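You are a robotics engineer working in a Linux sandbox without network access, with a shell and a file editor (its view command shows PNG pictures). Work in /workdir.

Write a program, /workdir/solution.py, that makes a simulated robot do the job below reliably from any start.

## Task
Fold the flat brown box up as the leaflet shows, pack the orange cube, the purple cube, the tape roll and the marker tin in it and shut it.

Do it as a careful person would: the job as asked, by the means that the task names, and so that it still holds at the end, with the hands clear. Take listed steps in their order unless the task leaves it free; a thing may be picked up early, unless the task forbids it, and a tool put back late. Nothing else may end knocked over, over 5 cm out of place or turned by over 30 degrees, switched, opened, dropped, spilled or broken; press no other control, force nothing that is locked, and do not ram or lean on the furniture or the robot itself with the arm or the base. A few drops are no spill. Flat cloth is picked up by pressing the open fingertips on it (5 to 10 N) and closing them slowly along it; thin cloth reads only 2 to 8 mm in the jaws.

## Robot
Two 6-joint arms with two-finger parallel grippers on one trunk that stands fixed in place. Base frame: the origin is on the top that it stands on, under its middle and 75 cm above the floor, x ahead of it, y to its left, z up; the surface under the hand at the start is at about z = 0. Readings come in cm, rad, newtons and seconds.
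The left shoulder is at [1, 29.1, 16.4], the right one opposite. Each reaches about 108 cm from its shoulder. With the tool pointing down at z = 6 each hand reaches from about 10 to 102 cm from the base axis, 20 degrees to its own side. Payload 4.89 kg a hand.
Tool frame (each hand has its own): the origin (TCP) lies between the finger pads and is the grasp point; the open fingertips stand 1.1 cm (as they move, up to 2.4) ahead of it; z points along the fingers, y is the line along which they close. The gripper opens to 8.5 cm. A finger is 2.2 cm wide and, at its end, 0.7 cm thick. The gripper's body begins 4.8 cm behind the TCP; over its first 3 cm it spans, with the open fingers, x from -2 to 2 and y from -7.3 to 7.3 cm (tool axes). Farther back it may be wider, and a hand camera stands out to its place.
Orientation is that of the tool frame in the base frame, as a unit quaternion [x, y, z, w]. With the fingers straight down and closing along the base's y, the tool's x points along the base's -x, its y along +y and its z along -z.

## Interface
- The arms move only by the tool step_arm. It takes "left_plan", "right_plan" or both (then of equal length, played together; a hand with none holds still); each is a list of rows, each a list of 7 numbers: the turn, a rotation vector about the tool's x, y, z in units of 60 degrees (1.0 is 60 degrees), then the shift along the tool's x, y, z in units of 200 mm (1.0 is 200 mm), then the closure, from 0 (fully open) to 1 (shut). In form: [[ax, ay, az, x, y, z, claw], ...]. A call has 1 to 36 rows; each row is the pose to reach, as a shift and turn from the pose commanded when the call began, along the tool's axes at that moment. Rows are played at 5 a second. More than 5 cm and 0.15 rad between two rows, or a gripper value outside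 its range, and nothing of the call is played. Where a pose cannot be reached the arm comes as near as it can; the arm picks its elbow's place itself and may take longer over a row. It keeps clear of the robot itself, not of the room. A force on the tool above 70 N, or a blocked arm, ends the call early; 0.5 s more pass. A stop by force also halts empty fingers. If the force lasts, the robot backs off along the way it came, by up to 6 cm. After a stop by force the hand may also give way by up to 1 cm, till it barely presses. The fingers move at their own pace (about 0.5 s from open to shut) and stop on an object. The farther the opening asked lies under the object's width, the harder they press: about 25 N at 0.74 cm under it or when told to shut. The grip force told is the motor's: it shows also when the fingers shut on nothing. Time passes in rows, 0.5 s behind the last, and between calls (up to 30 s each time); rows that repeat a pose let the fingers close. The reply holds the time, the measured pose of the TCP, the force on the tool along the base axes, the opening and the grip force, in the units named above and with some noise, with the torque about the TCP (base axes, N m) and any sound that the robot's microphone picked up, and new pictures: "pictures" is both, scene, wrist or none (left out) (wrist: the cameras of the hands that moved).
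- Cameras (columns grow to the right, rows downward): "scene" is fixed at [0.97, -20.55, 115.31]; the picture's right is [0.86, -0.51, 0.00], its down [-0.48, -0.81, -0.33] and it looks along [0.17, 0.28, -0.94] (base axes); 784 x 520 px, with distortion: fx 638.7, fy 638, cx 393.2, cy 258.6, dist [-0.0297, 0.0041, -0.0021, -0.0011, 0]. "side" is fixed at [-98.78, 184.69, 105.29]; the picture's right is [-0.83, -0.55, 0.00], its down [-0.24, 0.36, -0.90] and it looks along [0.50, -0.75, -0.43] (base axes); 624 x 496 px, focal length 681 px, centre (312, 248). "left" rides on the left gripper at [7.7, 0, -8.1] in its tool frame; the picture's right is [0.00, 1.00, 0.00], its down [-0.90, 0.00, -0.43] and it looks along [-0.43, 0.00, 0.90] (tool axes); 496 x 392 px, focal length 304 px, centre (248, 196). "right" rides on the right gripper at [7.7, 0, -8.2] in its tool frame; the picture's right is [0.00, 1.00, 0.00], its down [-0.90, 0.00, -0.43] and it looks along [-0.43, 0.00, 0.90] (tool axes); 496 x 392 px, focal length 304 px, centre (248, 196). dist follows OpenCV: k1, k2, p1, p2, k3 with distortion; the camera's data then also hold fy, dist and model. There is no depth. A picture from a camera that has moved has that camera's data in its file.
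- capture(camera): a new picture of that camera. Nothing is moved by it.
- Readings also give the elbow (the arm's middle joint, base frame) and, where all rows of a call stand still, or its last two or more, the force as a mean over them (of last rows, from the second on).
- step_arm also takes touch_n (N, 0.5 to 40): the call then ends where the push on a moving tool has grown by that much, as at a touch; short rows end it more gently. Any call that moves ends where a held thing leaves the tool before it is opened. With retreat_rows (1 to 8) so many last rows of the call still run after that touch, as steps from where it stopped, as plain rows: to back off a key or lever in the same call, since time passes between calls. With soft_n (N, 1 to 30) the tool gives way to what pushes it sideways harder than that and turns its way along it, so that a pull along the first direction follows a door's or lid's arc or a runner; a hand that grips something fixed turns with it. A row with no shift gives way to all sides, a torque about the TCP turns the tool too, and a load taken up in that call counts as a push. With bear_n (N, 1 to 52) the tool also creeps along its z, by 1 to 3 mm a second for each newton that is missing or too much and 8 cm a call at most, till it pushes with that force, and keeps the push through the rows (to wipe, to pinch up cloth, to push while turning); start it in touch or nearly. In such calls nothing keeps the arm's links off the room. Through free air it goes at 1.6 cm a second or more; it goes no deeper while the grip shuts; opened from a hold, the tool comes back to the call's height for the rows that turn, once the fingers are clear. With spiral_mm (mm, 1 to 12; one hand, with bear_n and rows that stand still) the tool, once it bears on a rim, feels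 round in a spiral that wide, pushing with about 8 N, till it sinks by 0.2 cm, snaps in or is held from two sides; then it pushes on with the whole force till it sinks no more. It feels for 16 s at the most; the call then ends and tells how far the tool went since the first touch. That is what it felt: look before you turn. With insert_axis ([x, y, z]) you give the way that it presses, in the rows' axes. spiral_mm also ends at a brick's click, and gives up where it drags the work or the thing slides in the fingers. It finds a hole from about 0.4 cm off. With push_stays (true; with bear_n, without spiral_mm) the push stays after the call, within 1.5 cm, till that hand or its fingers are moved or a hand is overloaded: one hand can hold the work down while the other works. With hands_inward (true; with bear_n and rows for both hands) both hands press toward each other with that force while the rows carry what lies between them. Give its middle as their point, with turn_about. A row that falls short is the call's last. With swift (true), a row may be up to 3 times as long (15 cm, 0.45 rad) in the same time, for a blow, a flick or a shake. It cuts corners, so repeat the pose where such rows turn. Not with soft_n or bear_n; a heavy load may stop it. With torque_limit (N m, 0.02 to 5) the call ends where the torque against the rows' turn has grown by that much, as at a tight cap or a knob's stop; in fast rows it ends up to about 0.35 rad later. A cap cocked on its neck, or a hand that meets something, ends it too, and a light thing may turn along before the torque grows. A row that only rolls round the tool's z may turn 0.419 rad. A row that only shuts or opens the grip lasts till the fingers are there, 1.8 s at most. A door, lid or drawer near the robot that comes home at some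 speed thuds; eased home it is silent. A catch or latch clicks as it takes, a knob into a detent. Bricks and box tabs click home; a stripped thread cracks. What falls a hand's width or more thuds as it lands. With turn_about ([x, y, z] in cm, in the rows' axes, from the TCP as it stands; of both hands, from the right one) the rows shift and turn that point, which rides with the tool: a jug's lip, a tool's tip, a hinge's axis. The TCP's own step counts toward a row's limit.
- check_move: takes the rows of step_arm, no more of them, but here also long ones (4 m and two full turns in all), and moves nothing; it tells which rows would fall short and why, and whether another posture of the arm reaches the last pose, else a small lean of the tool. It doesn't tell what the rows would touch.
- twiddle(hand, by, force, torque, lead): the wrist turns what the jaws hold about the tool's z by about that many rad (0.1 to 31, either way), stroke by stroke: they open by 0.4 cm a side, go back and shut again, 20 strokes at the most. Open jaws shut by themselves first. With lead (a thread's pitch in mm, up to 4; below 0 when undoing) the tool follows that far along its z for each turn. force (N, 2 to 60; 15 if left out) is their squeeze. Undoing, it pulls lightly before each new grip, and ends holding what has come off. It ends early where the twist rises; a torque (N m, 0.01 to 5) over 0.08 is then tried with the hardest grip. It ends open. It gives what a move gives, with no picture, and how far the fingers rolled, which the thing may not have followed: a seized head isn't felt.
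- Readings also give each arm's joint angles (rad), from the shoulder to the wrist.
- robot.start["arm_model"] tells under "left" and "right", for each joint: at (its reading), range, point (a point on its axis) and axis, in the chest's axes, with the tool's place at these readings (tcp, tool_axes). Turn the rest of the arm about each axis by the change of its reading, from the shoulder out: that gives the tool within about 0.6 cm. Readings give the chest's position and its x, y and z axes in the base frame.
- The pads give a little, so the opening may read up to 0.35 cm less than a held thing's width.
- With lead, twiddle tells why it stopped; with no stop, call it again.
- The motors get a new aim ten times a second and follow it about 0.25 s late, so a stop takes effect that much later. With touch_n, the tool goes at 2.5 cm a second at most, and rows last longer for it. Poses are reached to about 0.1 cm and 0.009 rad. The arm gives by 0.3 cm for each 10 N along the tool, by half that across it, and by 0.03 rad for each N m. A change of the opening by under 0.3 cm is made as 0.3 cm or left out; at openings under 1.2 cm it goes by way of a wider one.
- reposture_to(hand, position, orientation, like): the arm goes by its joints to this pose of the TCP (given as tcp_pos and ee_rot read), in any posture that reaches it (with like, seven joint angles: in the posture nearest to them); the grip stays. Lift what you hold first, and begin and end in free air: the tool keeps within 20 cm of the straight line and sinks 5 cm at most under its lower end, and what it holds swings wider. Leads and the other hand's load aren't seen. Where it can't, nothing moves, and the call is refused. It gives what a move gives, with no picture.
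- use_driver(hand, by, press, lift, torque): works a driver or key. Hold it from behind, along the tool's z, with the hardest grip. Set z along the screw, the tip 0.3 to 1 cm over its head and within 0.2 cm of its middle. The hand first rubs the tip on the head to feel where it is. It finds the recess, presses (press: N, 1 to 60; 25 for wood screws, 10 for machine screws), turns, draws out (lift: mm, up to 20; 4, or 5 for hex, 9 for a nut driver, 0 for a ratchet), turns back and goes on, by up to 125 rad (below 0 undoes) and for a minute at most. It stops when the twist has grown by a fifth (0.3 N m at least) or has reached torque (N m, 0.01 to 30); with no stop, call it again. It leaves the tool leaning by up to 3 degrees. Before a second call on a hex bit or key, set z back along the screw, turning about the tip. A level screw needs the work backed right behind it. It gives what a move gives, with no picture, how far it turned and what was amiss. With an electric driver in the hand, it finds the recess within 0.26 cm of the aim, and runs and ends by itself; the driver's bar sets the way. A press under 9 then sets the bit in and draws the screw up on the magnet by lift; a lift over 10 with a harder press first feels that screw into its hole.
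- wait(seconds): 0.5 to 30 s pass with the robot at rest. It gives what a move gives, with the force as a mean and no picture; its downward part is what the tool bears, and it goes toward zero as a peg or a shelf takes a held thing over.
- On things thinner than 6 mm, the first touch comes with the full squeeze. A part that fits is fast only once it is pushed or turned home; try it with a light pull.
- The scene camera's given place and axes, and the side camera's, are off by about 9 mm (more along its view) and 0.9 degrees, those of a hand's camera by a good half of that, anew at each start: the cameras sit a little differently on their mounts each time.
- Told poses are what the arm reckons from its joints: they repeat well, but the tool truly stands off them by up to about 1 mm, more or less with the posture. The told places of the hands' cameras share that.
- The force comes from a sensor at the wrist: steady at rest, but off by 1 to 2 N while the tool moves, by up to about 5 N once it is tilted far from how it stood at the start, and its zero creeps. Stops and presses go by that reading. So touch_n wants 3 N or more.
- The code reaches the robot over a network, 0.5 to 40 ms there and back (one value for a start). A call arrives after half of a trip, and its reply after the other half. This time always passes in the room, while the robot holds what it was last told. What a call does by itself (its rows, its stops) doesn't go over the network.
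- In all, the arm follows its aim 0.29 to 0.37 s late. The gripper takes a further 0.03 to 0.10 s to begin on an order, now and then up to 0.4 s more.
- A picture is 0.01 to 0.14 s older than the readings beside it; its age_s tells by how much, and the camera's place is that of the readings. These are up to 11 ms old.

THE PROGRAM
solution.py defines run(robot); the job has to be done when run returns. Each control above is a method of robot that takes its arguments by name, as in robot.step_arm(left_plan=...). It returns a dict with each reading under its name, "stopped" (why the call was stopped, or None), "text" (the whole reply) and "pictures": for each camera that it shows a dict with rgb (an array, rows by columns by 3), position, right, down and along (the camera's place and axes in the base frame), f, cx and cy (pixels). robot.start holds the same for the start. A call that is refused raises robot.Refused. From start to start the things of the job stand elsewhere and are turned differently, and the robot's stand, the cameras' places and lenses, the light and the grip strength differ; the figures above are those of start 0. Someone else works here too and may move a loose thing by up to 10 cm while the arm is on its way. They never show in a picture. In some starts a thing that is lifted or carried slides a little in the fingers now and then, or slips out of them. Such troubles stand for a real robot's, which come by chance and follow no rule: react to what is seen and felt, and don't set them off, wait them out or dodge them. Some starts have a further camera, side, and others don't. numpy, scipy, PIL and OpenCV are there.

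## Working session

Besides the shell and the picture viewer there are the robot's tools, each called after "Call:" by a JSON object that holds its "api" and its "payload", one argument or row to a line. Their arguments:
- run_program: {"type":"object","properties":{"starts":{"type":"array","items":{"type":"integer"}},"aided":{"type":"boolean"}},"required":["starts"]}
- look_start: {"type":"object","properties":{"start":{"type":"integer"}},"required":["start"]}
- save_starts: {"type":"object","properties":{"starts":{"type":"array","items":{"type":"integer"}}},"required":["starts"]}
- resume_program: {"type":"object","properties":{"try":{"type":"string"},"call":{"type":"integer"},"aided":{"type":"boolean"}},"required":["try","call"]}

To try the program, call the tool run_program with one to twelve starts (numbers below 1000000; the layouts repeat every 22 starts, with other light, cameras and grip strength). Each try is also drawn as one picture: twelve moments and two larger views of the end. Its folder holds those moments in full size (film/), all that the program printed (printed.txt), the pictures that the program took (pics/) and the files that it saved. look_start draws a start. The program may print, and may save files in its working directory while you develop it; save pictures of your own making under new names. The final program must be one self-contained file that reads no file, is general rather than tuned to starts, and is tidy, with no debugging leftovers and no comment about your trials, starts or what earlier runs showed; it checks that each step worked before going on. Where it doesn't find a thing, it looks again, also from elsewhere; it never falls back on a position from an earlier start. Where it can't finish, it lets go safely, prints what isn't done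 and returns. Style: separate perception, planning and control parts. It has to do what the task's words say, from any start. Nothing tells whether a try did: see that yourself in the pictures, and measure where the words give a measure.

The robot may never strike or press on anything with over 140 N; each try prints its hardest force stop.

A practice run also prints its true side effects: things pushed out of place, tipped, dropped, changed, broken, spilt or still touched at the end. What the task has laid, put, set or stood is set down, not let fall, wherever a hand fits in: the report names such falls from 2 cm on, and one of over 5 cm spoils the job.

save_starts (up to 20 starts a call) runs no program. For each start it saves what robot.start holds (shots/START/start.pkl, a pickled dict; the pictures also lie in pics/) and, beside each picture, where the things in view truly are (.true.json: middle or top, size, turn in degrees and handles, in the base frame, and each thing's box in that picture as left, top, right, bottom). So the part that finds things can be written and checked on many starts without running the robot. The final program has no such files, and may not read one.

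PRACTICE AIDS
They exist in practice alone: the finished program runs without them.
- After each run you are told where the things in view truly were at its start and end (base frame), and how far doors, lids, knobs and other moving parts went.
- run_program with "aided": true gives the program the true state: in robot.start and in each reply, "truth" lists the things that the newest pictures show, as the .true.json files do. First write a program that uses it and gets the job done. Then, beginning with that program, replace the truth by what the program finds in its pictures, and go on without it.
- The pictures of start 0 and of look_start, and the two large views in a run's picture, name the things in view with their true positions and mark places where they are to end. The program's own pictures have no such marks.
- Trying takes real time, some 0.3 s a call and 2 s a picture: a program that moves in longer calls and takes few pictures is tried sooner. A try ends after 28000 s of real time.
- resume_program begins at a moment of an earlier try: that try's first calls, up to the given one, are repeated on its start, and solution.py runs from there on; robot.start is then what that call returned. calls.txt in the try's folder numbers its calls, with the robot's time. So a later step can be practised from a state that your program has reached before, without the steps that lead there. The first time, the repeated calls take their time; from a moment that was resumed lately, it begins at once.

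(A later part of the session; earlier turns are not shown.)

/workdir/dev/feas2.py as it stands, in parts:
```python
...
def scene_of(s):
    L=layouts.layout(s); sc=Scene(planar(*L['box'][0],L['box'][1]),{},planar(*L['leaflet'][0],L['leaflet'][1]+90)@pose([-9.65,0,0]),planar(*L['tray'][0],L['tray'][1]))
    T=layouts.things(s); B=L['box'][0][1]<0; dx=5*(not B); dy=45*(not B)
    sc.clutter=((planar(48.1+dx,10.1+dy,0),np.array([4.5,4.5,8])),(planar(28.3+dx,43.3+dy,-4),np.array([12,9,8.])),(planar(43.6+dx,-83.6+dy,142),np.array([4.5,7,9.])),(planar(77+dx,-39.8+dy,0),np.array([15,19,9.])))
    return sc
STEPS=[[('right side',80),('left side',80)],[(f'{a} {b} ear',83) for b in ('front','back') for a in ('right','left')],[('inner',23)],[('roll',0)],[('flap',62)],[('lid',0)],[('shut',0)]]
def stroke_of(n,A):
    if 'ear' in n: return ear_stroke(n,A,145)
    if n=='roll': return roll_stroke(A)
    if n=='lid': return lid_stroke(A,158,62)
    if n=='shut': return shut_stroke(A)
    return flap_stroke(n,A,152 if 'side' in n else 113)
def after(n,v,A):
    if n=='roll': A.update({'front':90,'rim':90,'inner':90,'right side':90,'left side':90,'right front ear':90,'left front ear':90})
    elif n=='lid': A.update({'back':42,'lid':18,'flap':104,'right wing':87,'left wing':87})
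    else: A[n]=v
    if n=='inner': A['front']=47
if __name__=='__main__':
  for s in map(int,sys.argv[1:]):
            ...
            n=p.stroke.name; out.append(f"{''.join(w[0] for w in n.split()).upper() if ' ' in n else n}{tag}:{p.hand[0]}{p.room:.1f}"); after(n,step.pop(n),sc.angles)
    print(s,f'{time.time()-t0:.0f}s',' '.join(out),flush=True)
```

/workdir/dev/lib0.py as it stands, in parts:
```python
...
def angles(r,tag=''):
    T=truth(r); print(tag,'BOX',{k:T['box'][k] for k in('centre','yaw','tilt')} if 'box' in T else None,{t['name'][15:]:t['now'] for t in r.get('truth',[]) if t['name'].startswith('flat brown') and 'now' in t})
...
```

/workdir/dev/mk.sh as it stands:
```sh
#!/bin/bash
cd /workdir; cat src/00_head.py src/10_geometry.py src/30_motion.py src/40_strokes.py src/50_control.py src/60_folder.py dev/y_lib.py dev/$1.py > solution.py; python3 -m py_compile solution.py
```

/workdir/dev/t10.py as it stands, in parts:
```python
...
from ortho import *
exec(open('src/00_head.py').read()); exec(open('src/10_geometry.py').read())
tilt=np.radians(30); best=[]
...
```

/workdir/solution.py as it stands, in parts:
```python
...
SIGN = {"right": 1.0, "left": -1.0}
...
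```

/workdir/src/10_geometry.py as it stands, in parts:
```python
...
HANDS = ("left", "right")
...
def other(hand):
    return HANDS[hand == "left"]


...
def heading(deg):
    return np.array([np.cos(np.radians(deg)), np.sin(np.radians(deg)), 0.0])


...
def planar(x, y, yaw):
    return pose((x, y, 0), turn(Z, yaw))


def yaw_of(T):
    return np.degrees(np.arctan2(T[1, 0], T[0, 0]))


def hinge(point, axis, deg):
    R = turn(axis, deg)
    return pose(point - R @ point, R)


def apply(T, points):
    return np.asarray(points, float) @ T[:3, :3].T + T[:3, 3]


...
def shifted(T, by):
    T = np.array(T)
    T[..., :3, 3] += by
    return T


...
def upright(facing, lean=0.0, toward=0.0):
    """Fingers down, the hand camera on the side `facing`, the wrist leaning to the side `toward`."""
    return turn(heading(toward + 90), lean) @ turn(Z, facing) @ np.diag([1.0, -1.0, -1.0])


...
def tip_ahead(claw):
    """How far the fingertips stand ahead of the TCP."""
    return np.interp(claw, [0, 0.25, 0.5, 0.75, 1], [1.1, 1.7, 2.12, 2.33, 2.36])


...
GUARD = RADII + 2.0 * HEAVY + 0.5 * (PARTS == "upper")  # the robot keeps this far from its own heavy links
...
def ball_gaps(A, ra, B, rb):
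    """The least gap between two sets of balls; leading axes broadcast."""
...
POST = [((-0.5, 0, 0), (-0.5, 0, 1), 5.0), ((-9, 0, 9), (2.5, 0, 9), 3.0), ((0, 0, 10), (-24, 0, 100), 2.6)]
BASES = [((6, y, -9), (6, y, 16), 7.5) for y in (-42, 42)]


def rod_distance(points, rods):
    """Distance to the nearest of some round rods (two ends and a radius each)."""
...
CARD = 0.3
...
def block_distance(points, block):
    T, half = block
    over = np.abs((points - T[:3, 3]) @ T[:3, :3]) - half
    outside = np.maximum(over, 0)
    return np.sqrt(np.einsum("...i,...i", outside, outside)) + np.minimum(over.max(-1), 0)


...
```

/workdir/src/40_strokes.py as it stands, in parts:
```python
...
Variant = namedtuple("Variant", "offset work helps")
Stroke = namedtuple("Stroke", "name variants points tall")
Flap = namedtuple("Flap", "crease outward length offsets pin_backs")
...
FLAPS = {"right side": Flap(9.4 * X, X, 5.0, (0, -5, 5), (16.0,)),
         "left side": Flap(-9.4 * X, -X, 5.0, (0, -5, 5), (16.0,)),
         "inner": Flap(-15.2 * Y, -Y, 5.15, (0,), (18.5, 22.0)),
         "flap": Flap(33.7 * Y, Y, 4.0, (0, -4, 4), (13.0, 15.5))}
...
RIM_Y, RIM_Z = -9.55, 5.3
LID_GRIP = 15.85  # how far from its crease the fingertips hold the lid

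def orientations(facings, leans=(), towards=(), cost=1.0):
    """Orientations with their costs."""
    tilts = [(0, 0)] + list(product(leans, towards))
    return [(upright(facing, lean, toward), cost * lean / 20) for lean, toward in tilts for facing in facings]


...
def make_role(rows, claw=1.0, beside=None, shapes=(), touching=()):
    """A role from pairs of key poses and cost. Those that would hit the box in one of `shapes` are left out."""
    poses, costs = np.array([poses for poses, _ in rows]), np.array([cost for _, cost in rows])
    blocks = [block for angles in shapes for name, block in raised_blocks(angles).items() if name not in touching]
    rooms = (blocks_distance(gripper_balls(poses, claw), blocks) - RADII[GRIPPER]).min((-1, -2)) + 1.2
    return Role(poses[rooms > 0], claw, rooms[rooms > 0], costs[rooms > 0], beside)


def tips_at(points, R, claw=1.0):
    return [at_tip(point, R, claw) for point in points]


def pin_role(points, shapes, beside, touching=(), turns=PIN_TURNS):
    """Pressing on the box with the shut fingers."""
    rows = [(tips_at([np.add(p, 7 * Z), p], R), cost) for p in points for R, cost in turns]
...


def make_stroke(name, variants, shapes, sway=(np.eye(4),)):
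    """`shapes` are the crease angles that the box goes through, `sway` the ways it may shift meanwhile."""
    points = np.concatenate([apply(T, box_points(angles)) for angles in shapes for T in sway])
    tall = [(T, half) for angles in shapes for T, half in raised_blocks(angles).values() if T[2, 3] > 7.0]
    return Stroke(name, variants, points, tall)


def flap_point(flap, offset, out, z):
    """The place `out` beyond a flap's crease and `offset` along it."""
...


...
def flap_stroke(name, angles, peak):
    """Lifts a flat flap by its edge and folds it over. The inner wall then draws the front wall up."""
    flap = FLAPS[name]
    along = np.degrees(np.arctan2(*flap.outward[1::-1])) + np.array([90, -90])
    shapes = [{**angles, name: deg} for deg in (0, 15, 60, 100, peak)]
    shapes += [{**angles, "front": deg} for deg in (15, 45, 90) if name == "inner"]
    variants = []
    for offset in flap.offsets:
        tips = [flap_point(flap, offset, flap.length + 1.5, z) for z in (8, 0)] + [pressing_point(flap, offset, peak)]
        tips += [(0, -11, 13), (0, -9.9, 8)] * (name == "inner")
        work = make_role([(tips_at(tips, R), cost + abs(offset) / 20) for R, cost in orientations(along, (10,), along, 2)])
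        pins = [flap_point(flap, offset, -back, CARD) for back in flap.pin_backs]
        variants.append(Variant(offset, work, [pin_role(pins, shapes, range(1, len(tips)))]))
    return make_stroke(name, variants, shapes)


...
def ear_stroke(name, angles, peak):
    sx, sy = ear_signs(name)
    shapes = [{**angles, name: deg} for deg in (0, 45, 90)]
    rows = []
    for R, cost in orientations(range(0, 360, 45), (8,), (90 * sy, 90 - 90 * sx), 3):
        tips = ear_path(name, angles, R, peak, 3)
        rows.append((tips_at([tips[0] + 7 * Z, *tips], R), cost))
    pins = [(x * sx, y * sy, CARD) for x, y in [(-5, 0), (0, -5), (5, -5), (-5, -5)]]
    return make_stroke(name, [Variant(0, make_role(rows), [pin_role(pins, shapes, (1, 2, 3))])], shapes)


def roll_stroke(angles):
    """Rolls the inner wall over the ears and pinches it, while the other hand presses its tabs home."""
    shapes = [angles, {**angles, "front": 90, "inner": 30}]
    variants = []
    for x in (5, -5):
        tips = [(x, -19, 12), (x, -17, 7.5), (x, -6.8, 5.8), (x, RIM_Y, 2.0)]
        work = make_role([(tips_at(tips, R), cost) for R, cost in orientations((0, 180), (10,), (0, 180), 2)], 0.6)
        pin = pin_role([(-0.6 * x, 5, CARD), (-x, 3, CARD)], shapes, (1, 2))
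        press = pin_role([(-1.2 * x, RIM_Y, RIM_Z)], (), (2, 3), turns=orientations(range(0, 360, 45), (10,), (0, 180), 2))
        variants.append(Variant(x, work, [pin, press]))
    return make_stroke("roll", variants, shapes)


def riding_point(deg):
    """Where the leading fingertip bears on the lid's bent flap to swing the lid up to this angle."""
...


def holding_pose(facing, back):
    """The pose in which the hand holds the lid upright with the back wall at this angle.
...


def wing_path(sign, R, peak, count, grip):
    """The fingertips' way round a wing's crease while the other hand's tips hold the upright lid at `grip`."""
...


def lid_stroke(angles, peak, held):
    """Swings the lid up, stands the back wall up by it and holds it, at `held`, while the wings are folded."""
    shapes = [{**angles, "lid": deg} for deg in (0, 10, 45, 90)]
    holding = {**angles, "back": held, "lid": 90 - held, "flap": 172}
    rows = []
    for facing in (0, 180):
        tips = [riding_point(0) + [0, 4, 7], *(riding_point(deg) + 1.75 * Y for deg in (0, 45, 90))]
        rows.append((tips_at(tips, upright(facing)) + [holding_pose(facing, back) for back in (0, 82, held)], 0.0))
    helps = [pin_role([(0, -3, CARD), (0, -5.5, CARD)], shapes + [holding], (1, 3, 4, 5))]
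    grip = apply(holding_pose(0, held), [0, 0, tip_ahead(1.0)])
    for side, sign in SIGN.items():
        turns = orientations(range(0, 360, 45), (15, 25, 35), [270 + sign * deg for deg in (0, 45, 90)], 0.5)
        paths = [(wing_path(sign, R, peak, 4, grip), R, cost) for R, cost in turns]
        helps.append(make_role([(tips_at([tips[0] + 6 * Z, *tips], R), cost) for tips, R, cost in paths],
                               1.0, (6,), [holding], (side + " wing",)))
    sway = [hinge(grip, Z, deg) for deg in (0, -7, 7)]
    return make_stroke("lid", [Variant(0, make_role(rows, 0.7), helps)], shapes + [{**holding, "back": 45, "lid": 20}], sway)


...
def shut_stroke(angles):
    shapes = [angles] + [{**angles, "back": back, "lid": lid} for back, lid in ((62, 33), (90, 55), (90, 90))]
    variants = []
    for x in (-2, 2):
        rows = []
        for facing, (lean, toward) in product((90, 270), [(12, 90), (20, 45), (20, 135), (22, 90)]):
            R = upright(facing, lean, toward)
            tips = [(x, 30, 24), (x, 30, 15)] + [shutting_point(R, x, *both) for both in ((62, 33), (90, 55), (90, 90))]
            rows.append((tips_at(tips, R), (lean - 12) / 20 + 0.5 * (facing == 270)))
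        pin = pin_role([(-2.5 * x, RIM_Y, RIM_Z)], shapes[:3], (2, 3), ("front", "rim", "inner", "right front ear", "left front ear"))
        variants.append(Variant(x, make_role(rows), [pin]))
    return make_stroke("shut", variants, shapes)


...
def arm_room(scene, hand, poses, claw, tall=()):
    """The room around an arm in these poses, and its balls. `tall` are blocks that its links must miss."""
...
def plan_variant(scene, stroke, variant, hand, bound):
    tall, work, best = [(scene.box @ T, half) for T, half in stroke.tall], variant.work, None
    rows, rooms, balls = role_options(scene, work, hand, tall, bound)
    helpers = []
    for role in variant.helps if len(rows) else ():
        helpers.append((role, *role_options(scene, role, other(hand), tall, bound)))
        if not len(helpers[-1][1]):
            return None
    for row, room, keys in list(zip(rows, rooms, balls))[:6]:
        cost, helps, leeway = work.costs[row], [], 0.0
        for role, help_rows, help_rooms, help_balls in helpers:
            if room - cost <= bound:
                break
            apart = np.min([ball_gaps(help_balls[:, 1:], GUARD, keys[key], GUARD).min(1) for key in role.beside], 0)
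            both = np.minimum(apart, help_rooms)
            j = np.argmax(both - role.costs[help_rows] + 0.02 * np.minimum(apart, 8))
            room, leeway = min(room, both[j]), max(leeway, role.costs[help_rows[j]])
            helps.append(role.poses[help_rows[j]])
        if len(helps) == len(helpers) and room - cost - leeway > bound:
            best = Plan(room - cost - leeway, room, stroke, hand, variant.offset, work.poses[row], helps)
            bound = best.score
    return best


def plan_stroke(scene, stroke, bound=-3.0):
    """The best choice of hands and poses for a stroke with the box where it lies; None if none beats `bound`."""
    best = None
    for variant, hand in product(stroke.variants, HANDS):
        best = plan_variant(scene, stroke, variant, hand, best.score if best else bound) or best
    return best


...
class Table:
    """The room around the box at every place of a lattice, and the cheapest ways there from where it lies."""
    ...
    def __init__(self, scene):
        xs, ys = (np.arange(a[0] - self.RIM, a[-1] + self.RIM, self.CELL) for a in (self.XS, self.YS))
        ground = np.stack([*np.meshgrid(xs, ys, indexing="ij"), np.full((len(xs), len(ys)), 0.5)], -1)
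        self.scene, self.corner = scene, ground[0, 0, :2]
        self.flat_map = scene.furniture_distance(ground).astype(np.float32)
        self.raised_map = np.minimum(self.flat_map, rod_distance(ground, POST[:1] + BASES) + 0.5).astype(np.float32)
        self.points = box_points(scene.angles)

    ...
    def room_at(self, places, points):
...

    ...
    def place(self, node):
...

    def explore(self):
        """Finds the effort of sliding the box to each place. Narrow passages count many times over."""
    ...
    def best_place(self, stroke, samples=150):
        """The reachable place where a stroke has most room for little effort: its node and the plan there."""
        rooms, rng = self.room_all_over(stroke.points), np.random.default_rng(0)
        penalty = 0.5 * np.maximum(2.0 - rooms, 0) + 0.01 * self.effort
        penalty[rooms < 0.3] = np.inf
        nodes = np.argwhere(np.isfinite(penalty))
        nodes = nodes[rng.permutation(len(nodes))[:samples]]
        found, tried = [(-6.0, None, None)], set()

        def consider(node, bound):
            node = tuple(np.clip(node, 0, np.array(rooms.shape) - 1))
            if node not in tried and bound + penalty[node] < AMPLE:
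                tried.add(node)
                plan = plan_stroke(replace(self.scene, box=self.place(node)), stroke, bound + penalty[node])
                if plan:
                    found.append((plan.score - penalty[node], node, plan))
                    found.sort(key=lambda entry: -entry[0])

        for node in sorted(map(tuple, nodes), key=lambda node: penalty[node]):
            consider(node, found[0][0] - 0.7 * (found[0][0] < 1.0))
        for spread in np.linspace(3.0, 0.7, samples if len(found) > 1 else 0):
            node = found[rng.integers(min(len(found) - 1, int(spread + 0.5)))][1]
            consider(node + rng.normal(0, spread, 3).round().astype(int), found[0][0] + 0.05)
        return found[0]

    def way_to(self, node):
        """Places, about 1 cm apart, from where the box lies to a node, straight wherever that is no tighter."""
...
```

```bash
cd /workdir; python3 - <<'E'
s=open('src/40_strokes.py').read()
s=s.replace('Stroke = namedtuple("Stroke", "name variants points tall")','Stroke = namedtuple("Stroke", "name variants points tall footing")')
s=s.replace('''def make_stroke(name, variants, shapes, sway=(np.eye(4),)):
    """`shapes` are the crease angles that the box goes through, `sway` the ways it may shift meanwhile."""''','''def make_stroke(name, variants, shapes, sway=(np.eye(4),), footing=((0, 0, 0),)):
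    """`shapes` are the crease angles that the box goes through, `sway` the ways it may shift meanwhile,
    `footing` the points that need the table under them."""''')
s=s.replace("return Stroke(name, variants, points, tall)","return Stroke(name, variants, points, tall, np.array(footing, float))")
s=s.replace('''        variants.append(Variant(offset, work, [pin_role(pins, shapes, range(1, len(tips)))]))
    return make_stroke(name, variants, shapes)''','''        variants.append(Variant(offset, work, [pin_role(pins, shapes, range(1, len(tips)))]))
    return make_stroke(name, variants, shapes, footing=[flap_point(flap, at, flap.length + 2.5, 0) for at in flap.offsets])''')
s=s.replace('''    best = None
    for variant, hand in product(stroke.variants, HANDS):
''','''    best, supported = None, apply(scene.box, stroke.footing)[:, 0].min() > TABLE_REAR
    for variant, hand in product(stroke.variants * supported, HANDS):
''').replace("stroke.variants * supported","stroke.variants if supported else ()")
s=s.replace("penalty = 0.5 * np.maximum(2.0 - rooms, 0) + 0.01 * self.effort","penalty = 0.5 * np.maximum(2.0 - rooms, 0) + 0.01 * self.effort + 0.1 * np.maximum(12 - self.XS, 0)[:, None, None]")
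open('src/40_strokes.py','w').write(s)
s=open('src/10_geometry.py').read()
s=s.replace("BASES = [((6, y, -9), (6, y, 16), 7.5) for y in (-42, 42)]\n","BASES = [((6, y, -9), (6, y, 16), 7.5) for y in (-42, 42)]\nTABLE_REAR = -5.0  # the table reaches at least as far back as the post's foot\n")
open('src/10_geometry.py','w').write(s)
E
export OMP_NUM_THREADS=1; python3 dev/feas2.py 0 1 2 3 4 5 6 7 8 9 > /tmp/f1 & python3 dev/feas2.py 10 11 12 13 14 15 16 17 18 19 >/tmp/f2; wait; cat /tmp/f1 /tmp/f2 | sed -E 's/\(([0-9]+)\|([-0-9.]+)\|[-0-9.]+\)/(\1|\2)/g'
```

```text
0 21s RS:r3.0 LS@18,18,25(11|4.5):l2.8 RFE:r3.0 LFE:r2.6 RBE@25,13,15(13|2.8):l3.0 LBE@17,11,45(18|1.7):l2.9 inner:r3.0 roll:l3.0 flap@17,2,-20(28|0.8):l3.0 lid@12,16,80(48|0.8):l1.0 shut@23,3,-15(44|1.7):l3.0
1 18s RS:r1.6 LS@17,18,15(7|4.5):l2.8 RFE:r3.0 LFE@22,16,15(7|2.2):r3.0 RBE:l2.3 LBE@12,15,55(22|1.6):l3.0 inner:r3.0 roll:l3.0 flap@18,23,-5(27|0.5):l-0.2 lid@12,16,80(33|0.5):l1.0 shut@10,16,95(7|1.5):l3.0
2 23s RS:r3.0 LS@18,16,10(12|4.4):l2.8 RFE:r3.0 RBE:r1.3 LFE@21,18,30(10|4.3):r3.0 LBE@16,14,55(14|2.7):l3.0 inner:r3.0 roll:l3.0 flap@25,25,-10(33|2.1):l3.0 lid@12,16,80(41|2.1):l1.0 shut@12,16,-100(66|1.7):r3.0
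3 29s RS:l3.0 LS@19,-11,0(26|0.8):r2.0 RBE:l1.4 RFE@17,-6,-10(10|0.8):r3.0 LBE:l2.5 LFE@16,-6,-20(5|1.9):r2.9 inner@6,-16,100(59|1.7):l1.6 roll:l3.0 flap@13,-21,-10(39|1.7):l3.0 lid@12,16,80(66|1.6):l1.0 shut@20,10,-50(50|1.6):l3.0
4 45s RS:r2.2 LS@14,23,30(11|1.5):l2.8 RFE:r2.8 LFE:r1.9 RBE@11,15,-15(27|1.3):l2.9 LBE@11,20,75(36|1.6):l3.0 inner:r1.9 roll@16,13,85(13|2.4):l3.0 flap@18,23,-5(35|1.6):l0.2 lid@12,16,80(33|1.6):l1.0 shut@7,16,90(9|2.0):l3.0
5 26s RS:r3.0 LS@20,12,-0(15|2.5):l2.8 RFE:r3.0 RBE:l3.0 LFE@23,16,20(12|2.5):r3.0 LBE@12,12,45(20|2.1):l3.0 inner:r3.0 roll:r2.8 flap@28,25,-10(37|2.1):l3.0 lid@12,16,80(43|2.1):l1.0 shut@16,8,-50(47|1.5):l3.0
6 28s RS:l2.8 LS@23,23,40(18|1.6):l2.8 LFE:r3.0 RFE:r2.8 RBE@30,23,5(18|2.7):l3.0 LBE@22,16,65(29|1.7):l3.0 inner:r2.8 roll:l3.0 flap@31,17,0(28|2.5):l3.0 lid@12,16,80(44|1.7):l1.0 shut@16,16,-70(67|1.6):r3.0
7 31s RS@11,-13,-10(12|2.0):l3.0 LS@18,18,70(58|1.6):r2.8 RFE:l3.0 LFE:r2.8 LBE:l2.4 RBE@17,6,100(21|2.3):l2.8 inner@18,15,100(11|2.3):l3.0 roll:r2.8 flap@14,-11,-25(65|1.2):l3.0 lid@15,-12,-15(6|2.0):l1.0 shut:l1.7
8 23s RS:r3.0 LS@21,18,15(22|2.4):l2.8 LFE:r2.7 RFE:r2.3 RBE@23,7,20(14|2.0):l3.0 LBE:l2.8 inner:r3.0 roll:r3.0 flap@30,-7,50(26|0.5):l3.0 lid@13,14,75(47|0.5):l1.0 shut@19,11,75(8|2.2):l3.0
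9 33s RS:r3.0 LS@13,22,20(12|2.0):l2.8 RFE:r2.2 LFE@8,17,90(33|1.3):r3.0 RBE@16,10,-5(43|0.9):l2.9 LBE@8,15,50(29|0.9):l3.0 inner:r3.0 roll:l2.1 flap@17,24,-25(35|1.4):l1.2 lid@13,14,75(39|1.3):l1.0 shut@7,16,90(12|2.0):l3.0
10 20s RS:r2.6 LS@15,19,30(10|3.9):l2.8 RFE:r3.0 LFE:r1.5 RBE@22,15,-0(17|2.7):l3.0 LBE@12,16,60(28|1.7):l3.0 inner:r3.0 roll:l2.8 flap@21,25,-20(35|1.6):l2.8 lid@12,16,80(40|1.6):l1.0 shut@21,13,80(11|3.1):l2.9
11 24s RS:l3.0 LS@16,-18,-20(17|3.7):r2.8 RBE:l3.0 RFE@21,-12,0(15|3.7):r3.0 LFE@17,-5,90(40|1.5):r3.0 LBE@16,-15,50(23|1.6):r3.0 inner:r3.0 roll@17,-11,55(7|4.7):l3.0 flap@23,-19,-5(27|2.6):l3.0 lid:l2.2 shut:l1.7
12 24s RS:r2.8 LS@20,19,20(18|1.7):l2.8 LFE:r3.0 RFE:r2.9 RBE@26,20,-0(13|2.4):l3.0 LBE@12,16,60(33|2.0):l3.0 inner:r3.0 roll:l2.8 flap@18,14,-25(30|2.9):l3.0 lid@12,16,80(36|2.0):l1.0 shut@12,20,-75(62|1.7):r3.0
13 30s RS:r3.0 LS@16,19,25(10|5.3):l2.8 RFE:r2.7 LFE:r1.5 RBE@22,13,5(15|1.9):l3.0 LBE@12,13,50(24|1.6):l3.0 inner:r3.0 roll:r2.8 flap@19,24,-10(30|1.7):l1.2 lid@13,15,75(35|1.7):l0.6 shut@22,14,80(12|3.4):l2.8
14 23s LS:l3.0 RS:r1.8 RFE:r3.0 LFE:r1.7 RBE@17,11,-5(13|2.2):l3.0 LBE@20,10,40(18|2.0):l3.0 inner:r3.0 roll:l3.0 flap@20,28,-25(37|1.6):l3.0 lid@12,16,80(45|1.5):l1.0 shut@18,12,75(10|2.9):l3.0
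15 35s RS@9,16,5(10|0.3):r3.0 LS@13,21,15(11|0.5):l2.8 RFE@10,21,15(5|0.5):r3.0 LFE@8,19,75(31|0.4):r3.0 LBE:l2.2 RBE@14,12,-15(43|0.2):l2.4 inner@15,16,0(10|1.4):r3.0 roll:r1.9 flap@20,29,-20(22|0.5):l0.5 lid@12,16,80(45|0.5):l1.0 shut@7,16,90(9|2.0):l3.0
16 28s LS:l2.3 RS:r2.1 RFE:r2.8 LFE:r1.3 RBE@20,11,5(19|1.1):l2.9 LBE@12,12,45(22|1.1):l3.0 inner:r3.0 roll:r2.8 flap@20,28,-20(37|0.5):l2.1 lid@13,15,75(42|0.5):l0.6 shut@18,12,75(7|2.9):l3.0
17 19s RS:l3.0 LS:r2.3 RBE:l3.0 RFE@19,-9,-0(19|1.2):r3.0 LFE@17,-6,-25(12|2.6):r3.0 LBE:l3.0 inner@12,-13,55(33|1.7):r3.0 roll:l1.2 flap@12,-13,-25(27|1.7):l3.0 lid@18,-18,-5(15|2.3):l2.1 shut:r1.6
18 20s RS:r3.0 LS@14,19,30(6|3.0):l2.8 RFE:r3.0 LFE@25,19,5(19|2.4):r3.0 RBE:l2.9 LBE@13,17,65(30|1.8):l3.0 inner:r3.0 roll:l2.6 flap@27,13,-5(34|2.1):l3.0 lid@13,15,75(41|1.5):l0.6 shut@12,16,-60(52|1.7):r3.0
19 22s RS:r1.7 LS@18,16,10(9|1.5):l2.8 RFE:r3.0 RBE:r1.3 LFE@19,16,30(8|1.9):r3.0 LBE@12,16,60(16|1.8):l3.0 inner:r3.0 roll:l2.8 flap@21,28,-15(38|1.5):l1.9 lid@12,16,80(44|1.5):l1.0 shut@18,12,75(10|2.9):l3.0
```

```bash
cd /workdir; python3 - <<'E'
s=open('src/40_strokes.py').read()
i=s.index('def lid_stroke'); j=s.index('    grip = apply(holding_pose(0')
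s=s[:i]+'''def riding_keys(start, R):
    """The key poses of a ride from a lid at rest at the angle `start`."""
    outside = riding_point(start) + 3.5 * np.roll(heading(start), 1)
    tips = [outside + 5 * Z, outside, riding_point((start + 90) / 2), riding_point(90)]
    return tips_at([tip + 1.75 * Y for tip in tips], R)


def swing_stroke(angles):
    """Swings the lid up by its bent flap."""
    shapes = [{**angles, "lid": deg} for deg in (angles.get("lid", 0), 10, 45, 90)]
    work = make_role([(riding_keys(angles.get("lid", 0), R), cost) for R, cost in orientations((0, 180), (10,), (0, 180), 2)], 0.7)
    return make_stroke("swing", [Variant(0, work, [pin_role(FLOOR_PINS, shapes, range(4))])], shapes)


def lid_stroke(angles, peak, held):
    """Takes hold of the lid, stands the back wall up by it and holds it, at `held`, while the wings are folded."""
    shapes = [angles, {**angles, "lid": 90}]
    holding = {**angles, "back": held, "lid": 90 - held, "flap": 172}
    rows = [(riding_keys(angles["lid"], upright(facing)) + [holding_pose(facing, back) for back in (0, 82, held)], 0.0)
            for facing in (0, 180)]
    helps = [pin_role(FLOOR_PINS, shapes + [holding], (0, 3, 4, 5))]
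'''+s[j:]
s=s.replace("LID_GRIP = 15.85","FLOOR_PINS = [(0, -3, CARD), (0, -5.5, CARD)]\nLID_GRIP = 15.85")
s=s.replace("ball_gaps(help_balls[:, 1:], GUARD","ball_gaps(help_balls, GUARD")
s=s.replace("pin_role(pins, shapes, range(1, len(tips)))","pin_role(pins, shapes, range(len(tips)))").replace("pin_role(pins, shapes, (1, 2, 3))","pin_role(pins, shapes, range(4))")
s=s.replace("shapes, (1, 2))\n        press","shapes, (0, 2, 3))\n        press").replace("(), (2, 3), turns=","(), (3,), turns=")
s=s.replace("shapes[:3], (2, 3), (","shapes[:3], (0, 2, 3), (")
s=s.replace("rod_distance(ground, POST[:1] + BASES) + 0.5","rod_distance(ground, FOOTPRINTS)")
open('src/40_strokes.py','w').write(s)
s=open('src/10_geometry.py').read()
s=s.replace("TABLE_REAR =","FOOTPRINTS = [POST[0], ((-9, 0, 0.5), (2.5, 0, 0.5), 3.0), *BASES]\nTABLE_REAR =")
s=s.replace("over = np.abs((points - T[:3, 3]) @ T[:3, :3]) - half","over = np.abs((points - T[..., None, :3, 3]) @ T[..., :3, :3]) - half")
open('src/10_geometry.py','w').write(s)
s=open('dev/feas2.py').read()
s=s.replace("[('lid',0)],","[('swing',0)],[('lid',0)],").replace("    if n=='shut': return","    if n=='swing': return swing_stroke(A)\n    if n=='shut': return").replace("    else: A[n]=v","    elif n=='swing': A['lid']=48\n    else: A[n]=v")
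s=s.replace("if __name__","import os\nif os.environ.get('FLOOR'): FLAPS['flap']=Flap(33.7*Y,Y,4.0,(0,),(28.,36.7))\nif __name__").replace("' '.join(out)","' '.join(out[int(os.environ.get('FROM',0)):])")
open('dev/feas2.py','w').write(s)
E
export OMP_NUM_THREADS=1 FROM=8; L="0 1 2 4 9 13 15 16 19"; python3 dev/feas2.py $L > /tmp/f1 & FLOOR=1 python3 dev/feas2.py $L >/tmp/f2; wait; cat /tmp/f1 /tmp/f2 | sed -E 's/\(([0-9]+)\|([-0-9.]+)\|[-0-9.]+\)/(\1|\2)/g'
```

```text
0 24s flap@17,2,-20(29|0.5):l3.0 swing@12,14,75(51|0.5):l3.0 lid@26,9,60(25|1.4):l2.1 shut:l1.8
1 35s flap@24,32,0(38|0.4):l-0.0 swing@13,14,75(43|0.4):l3.0 lid@14,13,70(4|2.5):l0.6 shut@20,13,80(10|2.4):l2.9
2 27s flap@25,25,-10(35|2.1):l3.0 swing@12,16,80(41|2.1):l3.0 lid@28,10,65(31|1.6):l2.1 shut:l1.8
4 27s flap@23,33,-5(41|0.7):l-0.1 swing@12,16,80(47|0.7):l3.0 lid@13,15,75(4|3.4):l0.3 shut@18,12,75(7|2.4):l2.9
9 36s flap@19,24,-20(35|1.8):l0.8 swing@11,17,85(41|1.6):l3.0 lid@14,13,70(10|2.7):l0.6 shut@17,10,65(7|1.5):l2.0
13 24s flap@18,3,-10(31|0.3):l3.0 swing@12,16,80(45|0.3):l3.0 lid@23,7,55(23|1.2):l2.1 shut:l1.8
15 47s flap@20,27,-15(43|0.5):l-0.3 swing@12,14,75(43|0.5):l3.0 lid@14,13,70(5|2.3):l0.6 shut@14,11,65(5|1.6):l2.6
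16 25s flap@20,26,-15(24|0.6):l1.2 swing@13,16,80(39|0.6):l3.0 lid@23,9,60(25|1.3):l1.8 shut:l1.9
19 30s flap@22,27,-15(36|0.6):l1.5 swing@13,16,80(41|0.6):l3.0 lid@23,7,55(23|1.4):l2.1 shut:l1.8
0 21s flap@24,25,-5(30|1.7):l3.0 swing@12,14,75(39|1.7):l3.0 lid@26,9,60(25|1.4):l2.1 shut:l1.8
1 34s flap@24,30,5(34|0.6):l3.0 swing@13,14,75(39|0.7):l3.0 lid@14,13,70(4|2.5):l0.6 shut@20,13,80(10|2.4):l2.9
2 26s flap@26,25,-5(34|3.0):l3.0 swing@12,16,80(40|2.7):l3.0 lid@28,10,65(31|1.6):l2.1 shut:l1.8
4 26s flap@21,27,-5(34|0.4):l3.0 swing@12,16,80(39|0.4):l3.0 lid@13,15,75(4|3.4):l0.3 shut@18,12,75(7|2.4):l2.9
9 34s flap@20,23,-15(33|1.7):l3.0 swing@11,17,85(38|1.7):l3.0 lid@14,13,70(10|2.7):l0.6 shut@17,10,65(7|1.5):l2.0
13 21s flap@24,27,0(33|2.3):l3.0 swing@12,16,80(39|2.3):l3.0 lid@23,7,55(23|1.2):l2.1 shut:l1.8
15 45s flap@21,26,-10(40|0.9):l3.0 swing@12,14,75(40|1.0):l3.0 lid@14,13,70(5|2.3):l0.6 shut@14,11,65(5|1.6):l2.6
16 23s flap@21,26,-10(23|0.9):l3.0 swing@13,16,80(39|0.9):l3.0 lid@23,9,60(25|1.3):l1.8 shut:l1.9
19 27s flap@23,26,-5(33|1.6):l3.0 swing@13,16,80(38|1.6):l3.0 lid@23,7,55(23|1.4):l2.1 shut:l1.8
```

```bash
cd /workdir; cat > dev/t13.py <<'E'
exec(open('dev/feas2.py').read().split("if __name__")[0])
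sc=scene_of(int(sys.argv[1])); A=sc.angles
for st in STEPS[:-2]:
    for n,v in st: after(n,v,A)
k=stroke_of('lid',A); tb=Table(sc); v=k.variants[0]
print([ (len(r.poses),r.rooms.max().round(1)) for r in [v.work,*v.helps]])
for pl in [(22,12,0),(20,10,20),(22,14,30),(24,20,0),(18,8,-20),(20,12,50),(14,13,70),(12,16,80),(20,20,-50),(16,16,-80)]:
    sc.box=planar(*pl); tall=[(sc.box@T,h) for T,h in k.tall]; print(pl,'box room',tb.room_at(sc.box[None],k.points).round(1))
    for hand in HANDS:
        r,b=arm_room(sc,hand,sc.box@v.work.poses,.7,tall); i=r.min(1).argmax()
        if r[i].min()<-4: continue
        out=[]
        for role in v.helps:
            hr,hb=arm_room(sc,other(hand),sc.box@role.poses,1,tall); hr=np.minimum(hr.min(1),role.rooms)
            best=(-99,)
            for i2 in range(len(r)):
              if r[i2].min()>-4:
                ap=np.nan_to_num(np.min([ball_gaps(hb,GUARD,b[i2,key],GUARD).min(1) for key in role.beside],0),nan=-99); j=np.minimum(ap,hr).argmax()
                best=max(best,(round(float(min(ap[j],hr[j])),1),round(float(hr.max()),1),round(float(ap[j]),1),i2))
            out.append(best)
        print('   ',hand,r[i],out)
E
OMP_NUM_THREADS=1 python3 dev/t13.py 4
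```

```text
[(2, np.float64(96.3)), (264, np.float64(5.4)), (80, np.float64(2.7)), (80, np.float64(2.7))]
(22, 12, 0) box room [-2.5]
(20, 10, 20) box room [-0.6]
    right [ 3.1  3.2  9.5 12.5 12.5 10.9 11.5] [(-4.8, 0.7, -4.8, 1), (-4.8, -3.4, -2.4, 1), (-2.8, 0.7, -2.8, 1)]
(22, 14, 30) box room [-3.2]
    right [ 1.   1.3  7.7 12.  11.8 10.1 11.1] [(-5.7, -1.7, -5.7, 1), (-5.3, -5.2, -2.6, 0), (-3.2, -1.7, -3.2, 1)]
(24, 20, 0) box room [-4.]
(18, 8, -20) box room [-3.7]
    right [ 8.   8.1 11.3 12.5 12.5 11.5 11.9] [(-1.5, 3.4, -1.5, 1), (-3.3, 2.7, -3.3, 1), (2.6, 2.6, 3.5, 0)]
(20, 12, 50) box room [-3.4]
    right [ 9.1  8.5 11.2 11.  10.6 10.7 11.4] [(-8.6, -1.0, -8.6, 1), (-5.7, -5.7, -0.3, 1), (-6.6, -0.8, -6.6, 1)]
(14, 13, 70) box room [1.]
    left [4.6 4.6 3.8 0.8 0.6 2.7 1.8] [(4.6, 5.3, 4.6, 0), (1.0, 2.6, 1.0, 0), (0.7, 0.7, 2.7, 0)]
    right [4.2 3.4 2.6 3.2 2.9 2.9 3.1] [(-1.8, -0.7, -0.6, 1), (-5.4, -5.4, -0.6, 1), (-6.2, -0.8, -6.2, 1)]
(12, 16, 80) box room [1.3]
    left [5.1 5.1 4.9 1.6 1.4 3.2 2.5] [(4.6, 5.3, 4.6, 1), (-2.1, 2.6, -2.1, 1), (1.2, 1.8, 2.7, 0)]
    right [1.9 1.  1.6 2.2 1.9 1.6 1.9] [(-3.3, -1.5, -0.6, 1), (-5.9, -5.9, -0.9, 1), (-6.4, -0.8, -6.4, 1)]
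(20, 20, -50) box room [-8.7]
    left [ 2.2 -0.3  5.7  9.5  9.5  9.5  9.5] [(2.7, 5.4, 3.1, 1), (2.6, 2.7, 3.1, 1), (0.5, 2.5, 0.5, 0)]
(16, 16, -80) box room [-7.8]
    left [ 0.5 -2.   5.4 11.4 10.5 12.7 12.6] [(3.5, 5.4, 3.8, 1), (2.6, 2.7, 3.1, 1), (0.4, 2.6, 0.4, 1)]
    right [ 0.5 -2.   5.4 11.4 10.5 13.1 12.9] [(4.0, 4.8, 4.0, 0), (0.3, 2.7, 0.3, 1), (1.8, 2.0, 2.7, 0)]
```

```bash
cd /workdir; cat > dev/t14.py <<'E'
exec(open('dev/feas2.py').read().split("if __name__")[0])
for side,s in SIGN.items(): FLAPS[side+' wing']=Flap(8.85*s*X+25*Y,s*X,4.05,(0,-3.5,3.5),(15.5,))
Table.XS=np.arange(0.,47); Table.YS=np.arange(-32.,50); Table.YAWS=np.arange(-180.,181,5)
for s in map(int,sys.argv[1:]):
    sc=scene_of(s); A=sc.angles; out=[]
    for st in STEPS[:4]:
        for n,v in st: after(n,v,A)
    sc.box=planar(17,15,20) if sc.box[1,3]>0 else planar(19,-15,0)
    for n in ('right wing','left wing'):
        k=flap_stroke(n,A,152); tb=Table(sc); tb.explore(); b=tb.best_place(k,400)
        if b[1] is None: out.append(n+' NONE'); continue
        way=tb.way_to(b[1]); p=b[2]; sc.box=way[-1]; A[n]=86
        out.append(f'{n}@{sc.box[0,3]:.0f},{sc.box[1,3]:.0f},{yaw_of(sc.box):.0f}({len(way)}|{tb.room_at(way,tb.points).min():.1f}|{tb.room_at(way[-1:],k.points)[0]:.1f}) {p.hand[0]}{p.room:.1f}')
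    print(s,*out,flush=True)
E
export OMP_NUM_THREADS=1; python3 dev/t14.py 0 1 2 3 4 5 6 7 8 9 > /tmp/f1 & python3 dev/t14.py 10 11 12 13 14 15 16 17 18 19 >/tmp/f2; wait; cat /tmp/f1 /tmp/f2
```

```text
0 right wing@25,33,165(59|2.8|3.1) l3.0 left wing@25,33,165(2|3.5|3.5) l1.8
1 right wing@23,6,20(12|1.8|1.8) r2.9 left wing@26,5,20(6|0.6|0.6) l1.9
2 right wing@25,34,165(60|1.8|3.3) l3.0 left wing@25,34,165(2|3.3|3.3) r1.8
3 right wing@17,-11,-5(7|1.1|2.9) r3.0 left wing@18,-12,-0(4|2.6|2.6) l1.8
4 right wing@21,11,15(8|1.9|1.9) r-1.5 left wing NONE
5 right wing@25,33,175(62|2.7|2.7) l3.0 left wing@27,34,170(5|2.7|4.4) l1.8
6 right wing@31,41,180(73|1.8|2.5) l3.0 left wing@27,41,165(9|2.5|3.6) r1.8
7 right wing@17,-15,5(5|0.6|3.3) r3.0 left wing@13,-14,-20(12|2.2|2.2) l1.8
8 right wing@27,-6,20(25|1.7|2.4) r3.0 left wing@28,-6,25(4|2.4|2.5) l1.8
9 right wing@22,33,160(60|1.0|1.2) l3.0 left wing@23,35,155(5|1.2|1.4) r1.8
10 right wing@24,34,170(61|2.1|2.1) l3.0 left wing@24,33,165(4|2.1|2.7) l1.8
11 right wing@16,-13,5(6|2.4|2.4) r3.0 left wing@18,-13,-5(6|2.4|4.4) l1.8
12 right wing@26,37,180(68|1.7|2.0) l3.0 left wing@27,36,165(7|1.6|2.2) r1.8
13 right wing@18,2,5(18|1.8|1.8) r3.0 left wing@21,30,150(76|0.3|1.8) r1.4
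14 right wing@25,2,25(18|2.1|2.1) r2.9 left wing@28,2,35(7|1.9|1.9) l1.8
15 right wing@22,33,160(63|-0.3|1.2) l3.0 left wing@20,29,150(9|0.8|1.5) r1.4
16 right wing@17,2,5(18|2.2|2.2) r2.8 left wing@19,28,150(76|1.3|1.3) r1.3
17 right wing@17,-13,-5(6|3.5|3.5) r3.0 left wing@19,-12,-10(5|3.5|4.7) l1.8
18 right wing@24,34,165(60|2.0|2.0) l3.0 left wing@24,36,165(4|2.0|2.0) r1.8
19 right wing@23,5,15(14|2.9|2.9) r2.1 left wing@21,3,15(4|1.4|1.4) l1.9
```

```bash
cd /workdir; cat > dev/t15.py <<'E'
exec(open('dev/feas2.py').read().split("if __name__")[0])
def lid2(angles,sides,tilts=(0,),xs=(0,),peak=158,held=62):
    shapes=[angles,{**angles,'lid':90}]; holding={**angles,"back":held,"lid":90-held,"flap":172}; V=[]
    grip=apply(holding_pose(0,held),[0,0,tip_ahead(1.0)]); wings=[]
    for side in sides:
        sign=SIGN[side]; turns=orientations(range(0,360,45),(15,25,35),[270+sign*d for d in (0,45,90,120)],.5)
        paths=[(wing_path(sign,R,peak,4,grip),R,c) for R,c in turns]
        wings.append(make_role([(tips_at([t[0]+6*Z,*t],R),c) for t,R,c in paths],1.0,(6,),[holding],(side+' wing',)))
    rows=[]
    for f,t,x in product((0,180),tilts,xs):
        K=riding_keys(angles['lid'],upright(f))+[holding_pose(f,b) for b in (0,82,held)]
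        K=[shifted(hinge(apply(T,[0,0,2.36]),T[:3,1]*np.sign(T[1,1]),t)@T,x*X) for T in K]; rows.append((K,abs(t)/30+abs(x)/10))
    V=[Variant(0,make_role(rows,.7),[pin_role(FLOOR_PINS,shapes+[holding],(0,3,4,5))]+wings)]
    return make_stroke('lid',V,shapes+[{**holding,"back":45,"lid":20}],[hinge(grip,Z,d) for d in (0,-7,7)])
for s in map(int,sys.argv[1:]):
    sc=scene_of(s); A=sc.angles; out=[]
    for st in STEPS[:-2]:
        for n,v in st: after(n,v,A)
    sc.box=planar(13,14,75); tb=Table(sc); tb.explore()
    for tag,k in (('both',lid2(A,('right','left'),(0,-10,10,-20,20),(0,-2,2))),('R',lid2(A,('right',),(0,-12,12))),('L',lid2(A,('left',),(0,-12,12)))):
        b=tb.best_place(k,300); p=b[2]
        if p is None: out.append(tag+' NONE'); continue
        pl=tb.place(b[1]); out.append(f'{tag}@{pl[0,3]:.0f},{pl[1,3]:.0f},{yaw_of(pl):.0f} {p.hand[0]}{p.room:.1f}/{tb.room_at(pl[None],k.points)[0]:.1f} x{p.work[4][0,3]:.0f} t{np.degrees(p.work[4][0,2]):.0f} |')
    print(s,*out,flush=True)
E
export OMP_NUM_THREADS=1; python3 dev/t15.py 1 4 9 > /tmp/f1 & python3 dev/t15.py 15 12 6 >/tmp/f2; wait; cat /tmp/f1 /tmp/f2
```

```text
1 both@22,9,60 l2.1/0.5 x-0 t10 | R@22,8,50 l2.5/0.7 x-0 t12 | L@9,21,95 l1.8/2.1 x0 t0 |
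4 both@23,14,75 l1.8/0.6 x-2 t10 | R@13,11,60 l1.8/1.3 x-0 t12 | L@9,21,95 l1.8/2.1 x0 t0 |
9 both@15,14,70 l0.7/1.5 x-0 t10 | R@16,5,45 l2.6/0.2 x0 t0 | L@9,21,95 l1.8/2.1 x0 t0 |
15 both@15,14,70 l0.7/1.5 x-0 t10 | R@15,8,55 l2.6/0.5 x-0 t12 | L@9,21,95 l1.8/2.1 x0 t0 |
12 both@28,12,70 l2.6/1.0 x-2 t0 | R@28,28,-10 l2.6/2.0 x0 t0 | L@29,12,70 l2.5/0.8 x0 t0 |
6 both@32,12,70 l2.6/1.8 x-2 t0 | R@32,12,70 l2.6/1.8 x0 t0 | L@32,11,70 l2.6/1.8 x0 t0 |
```

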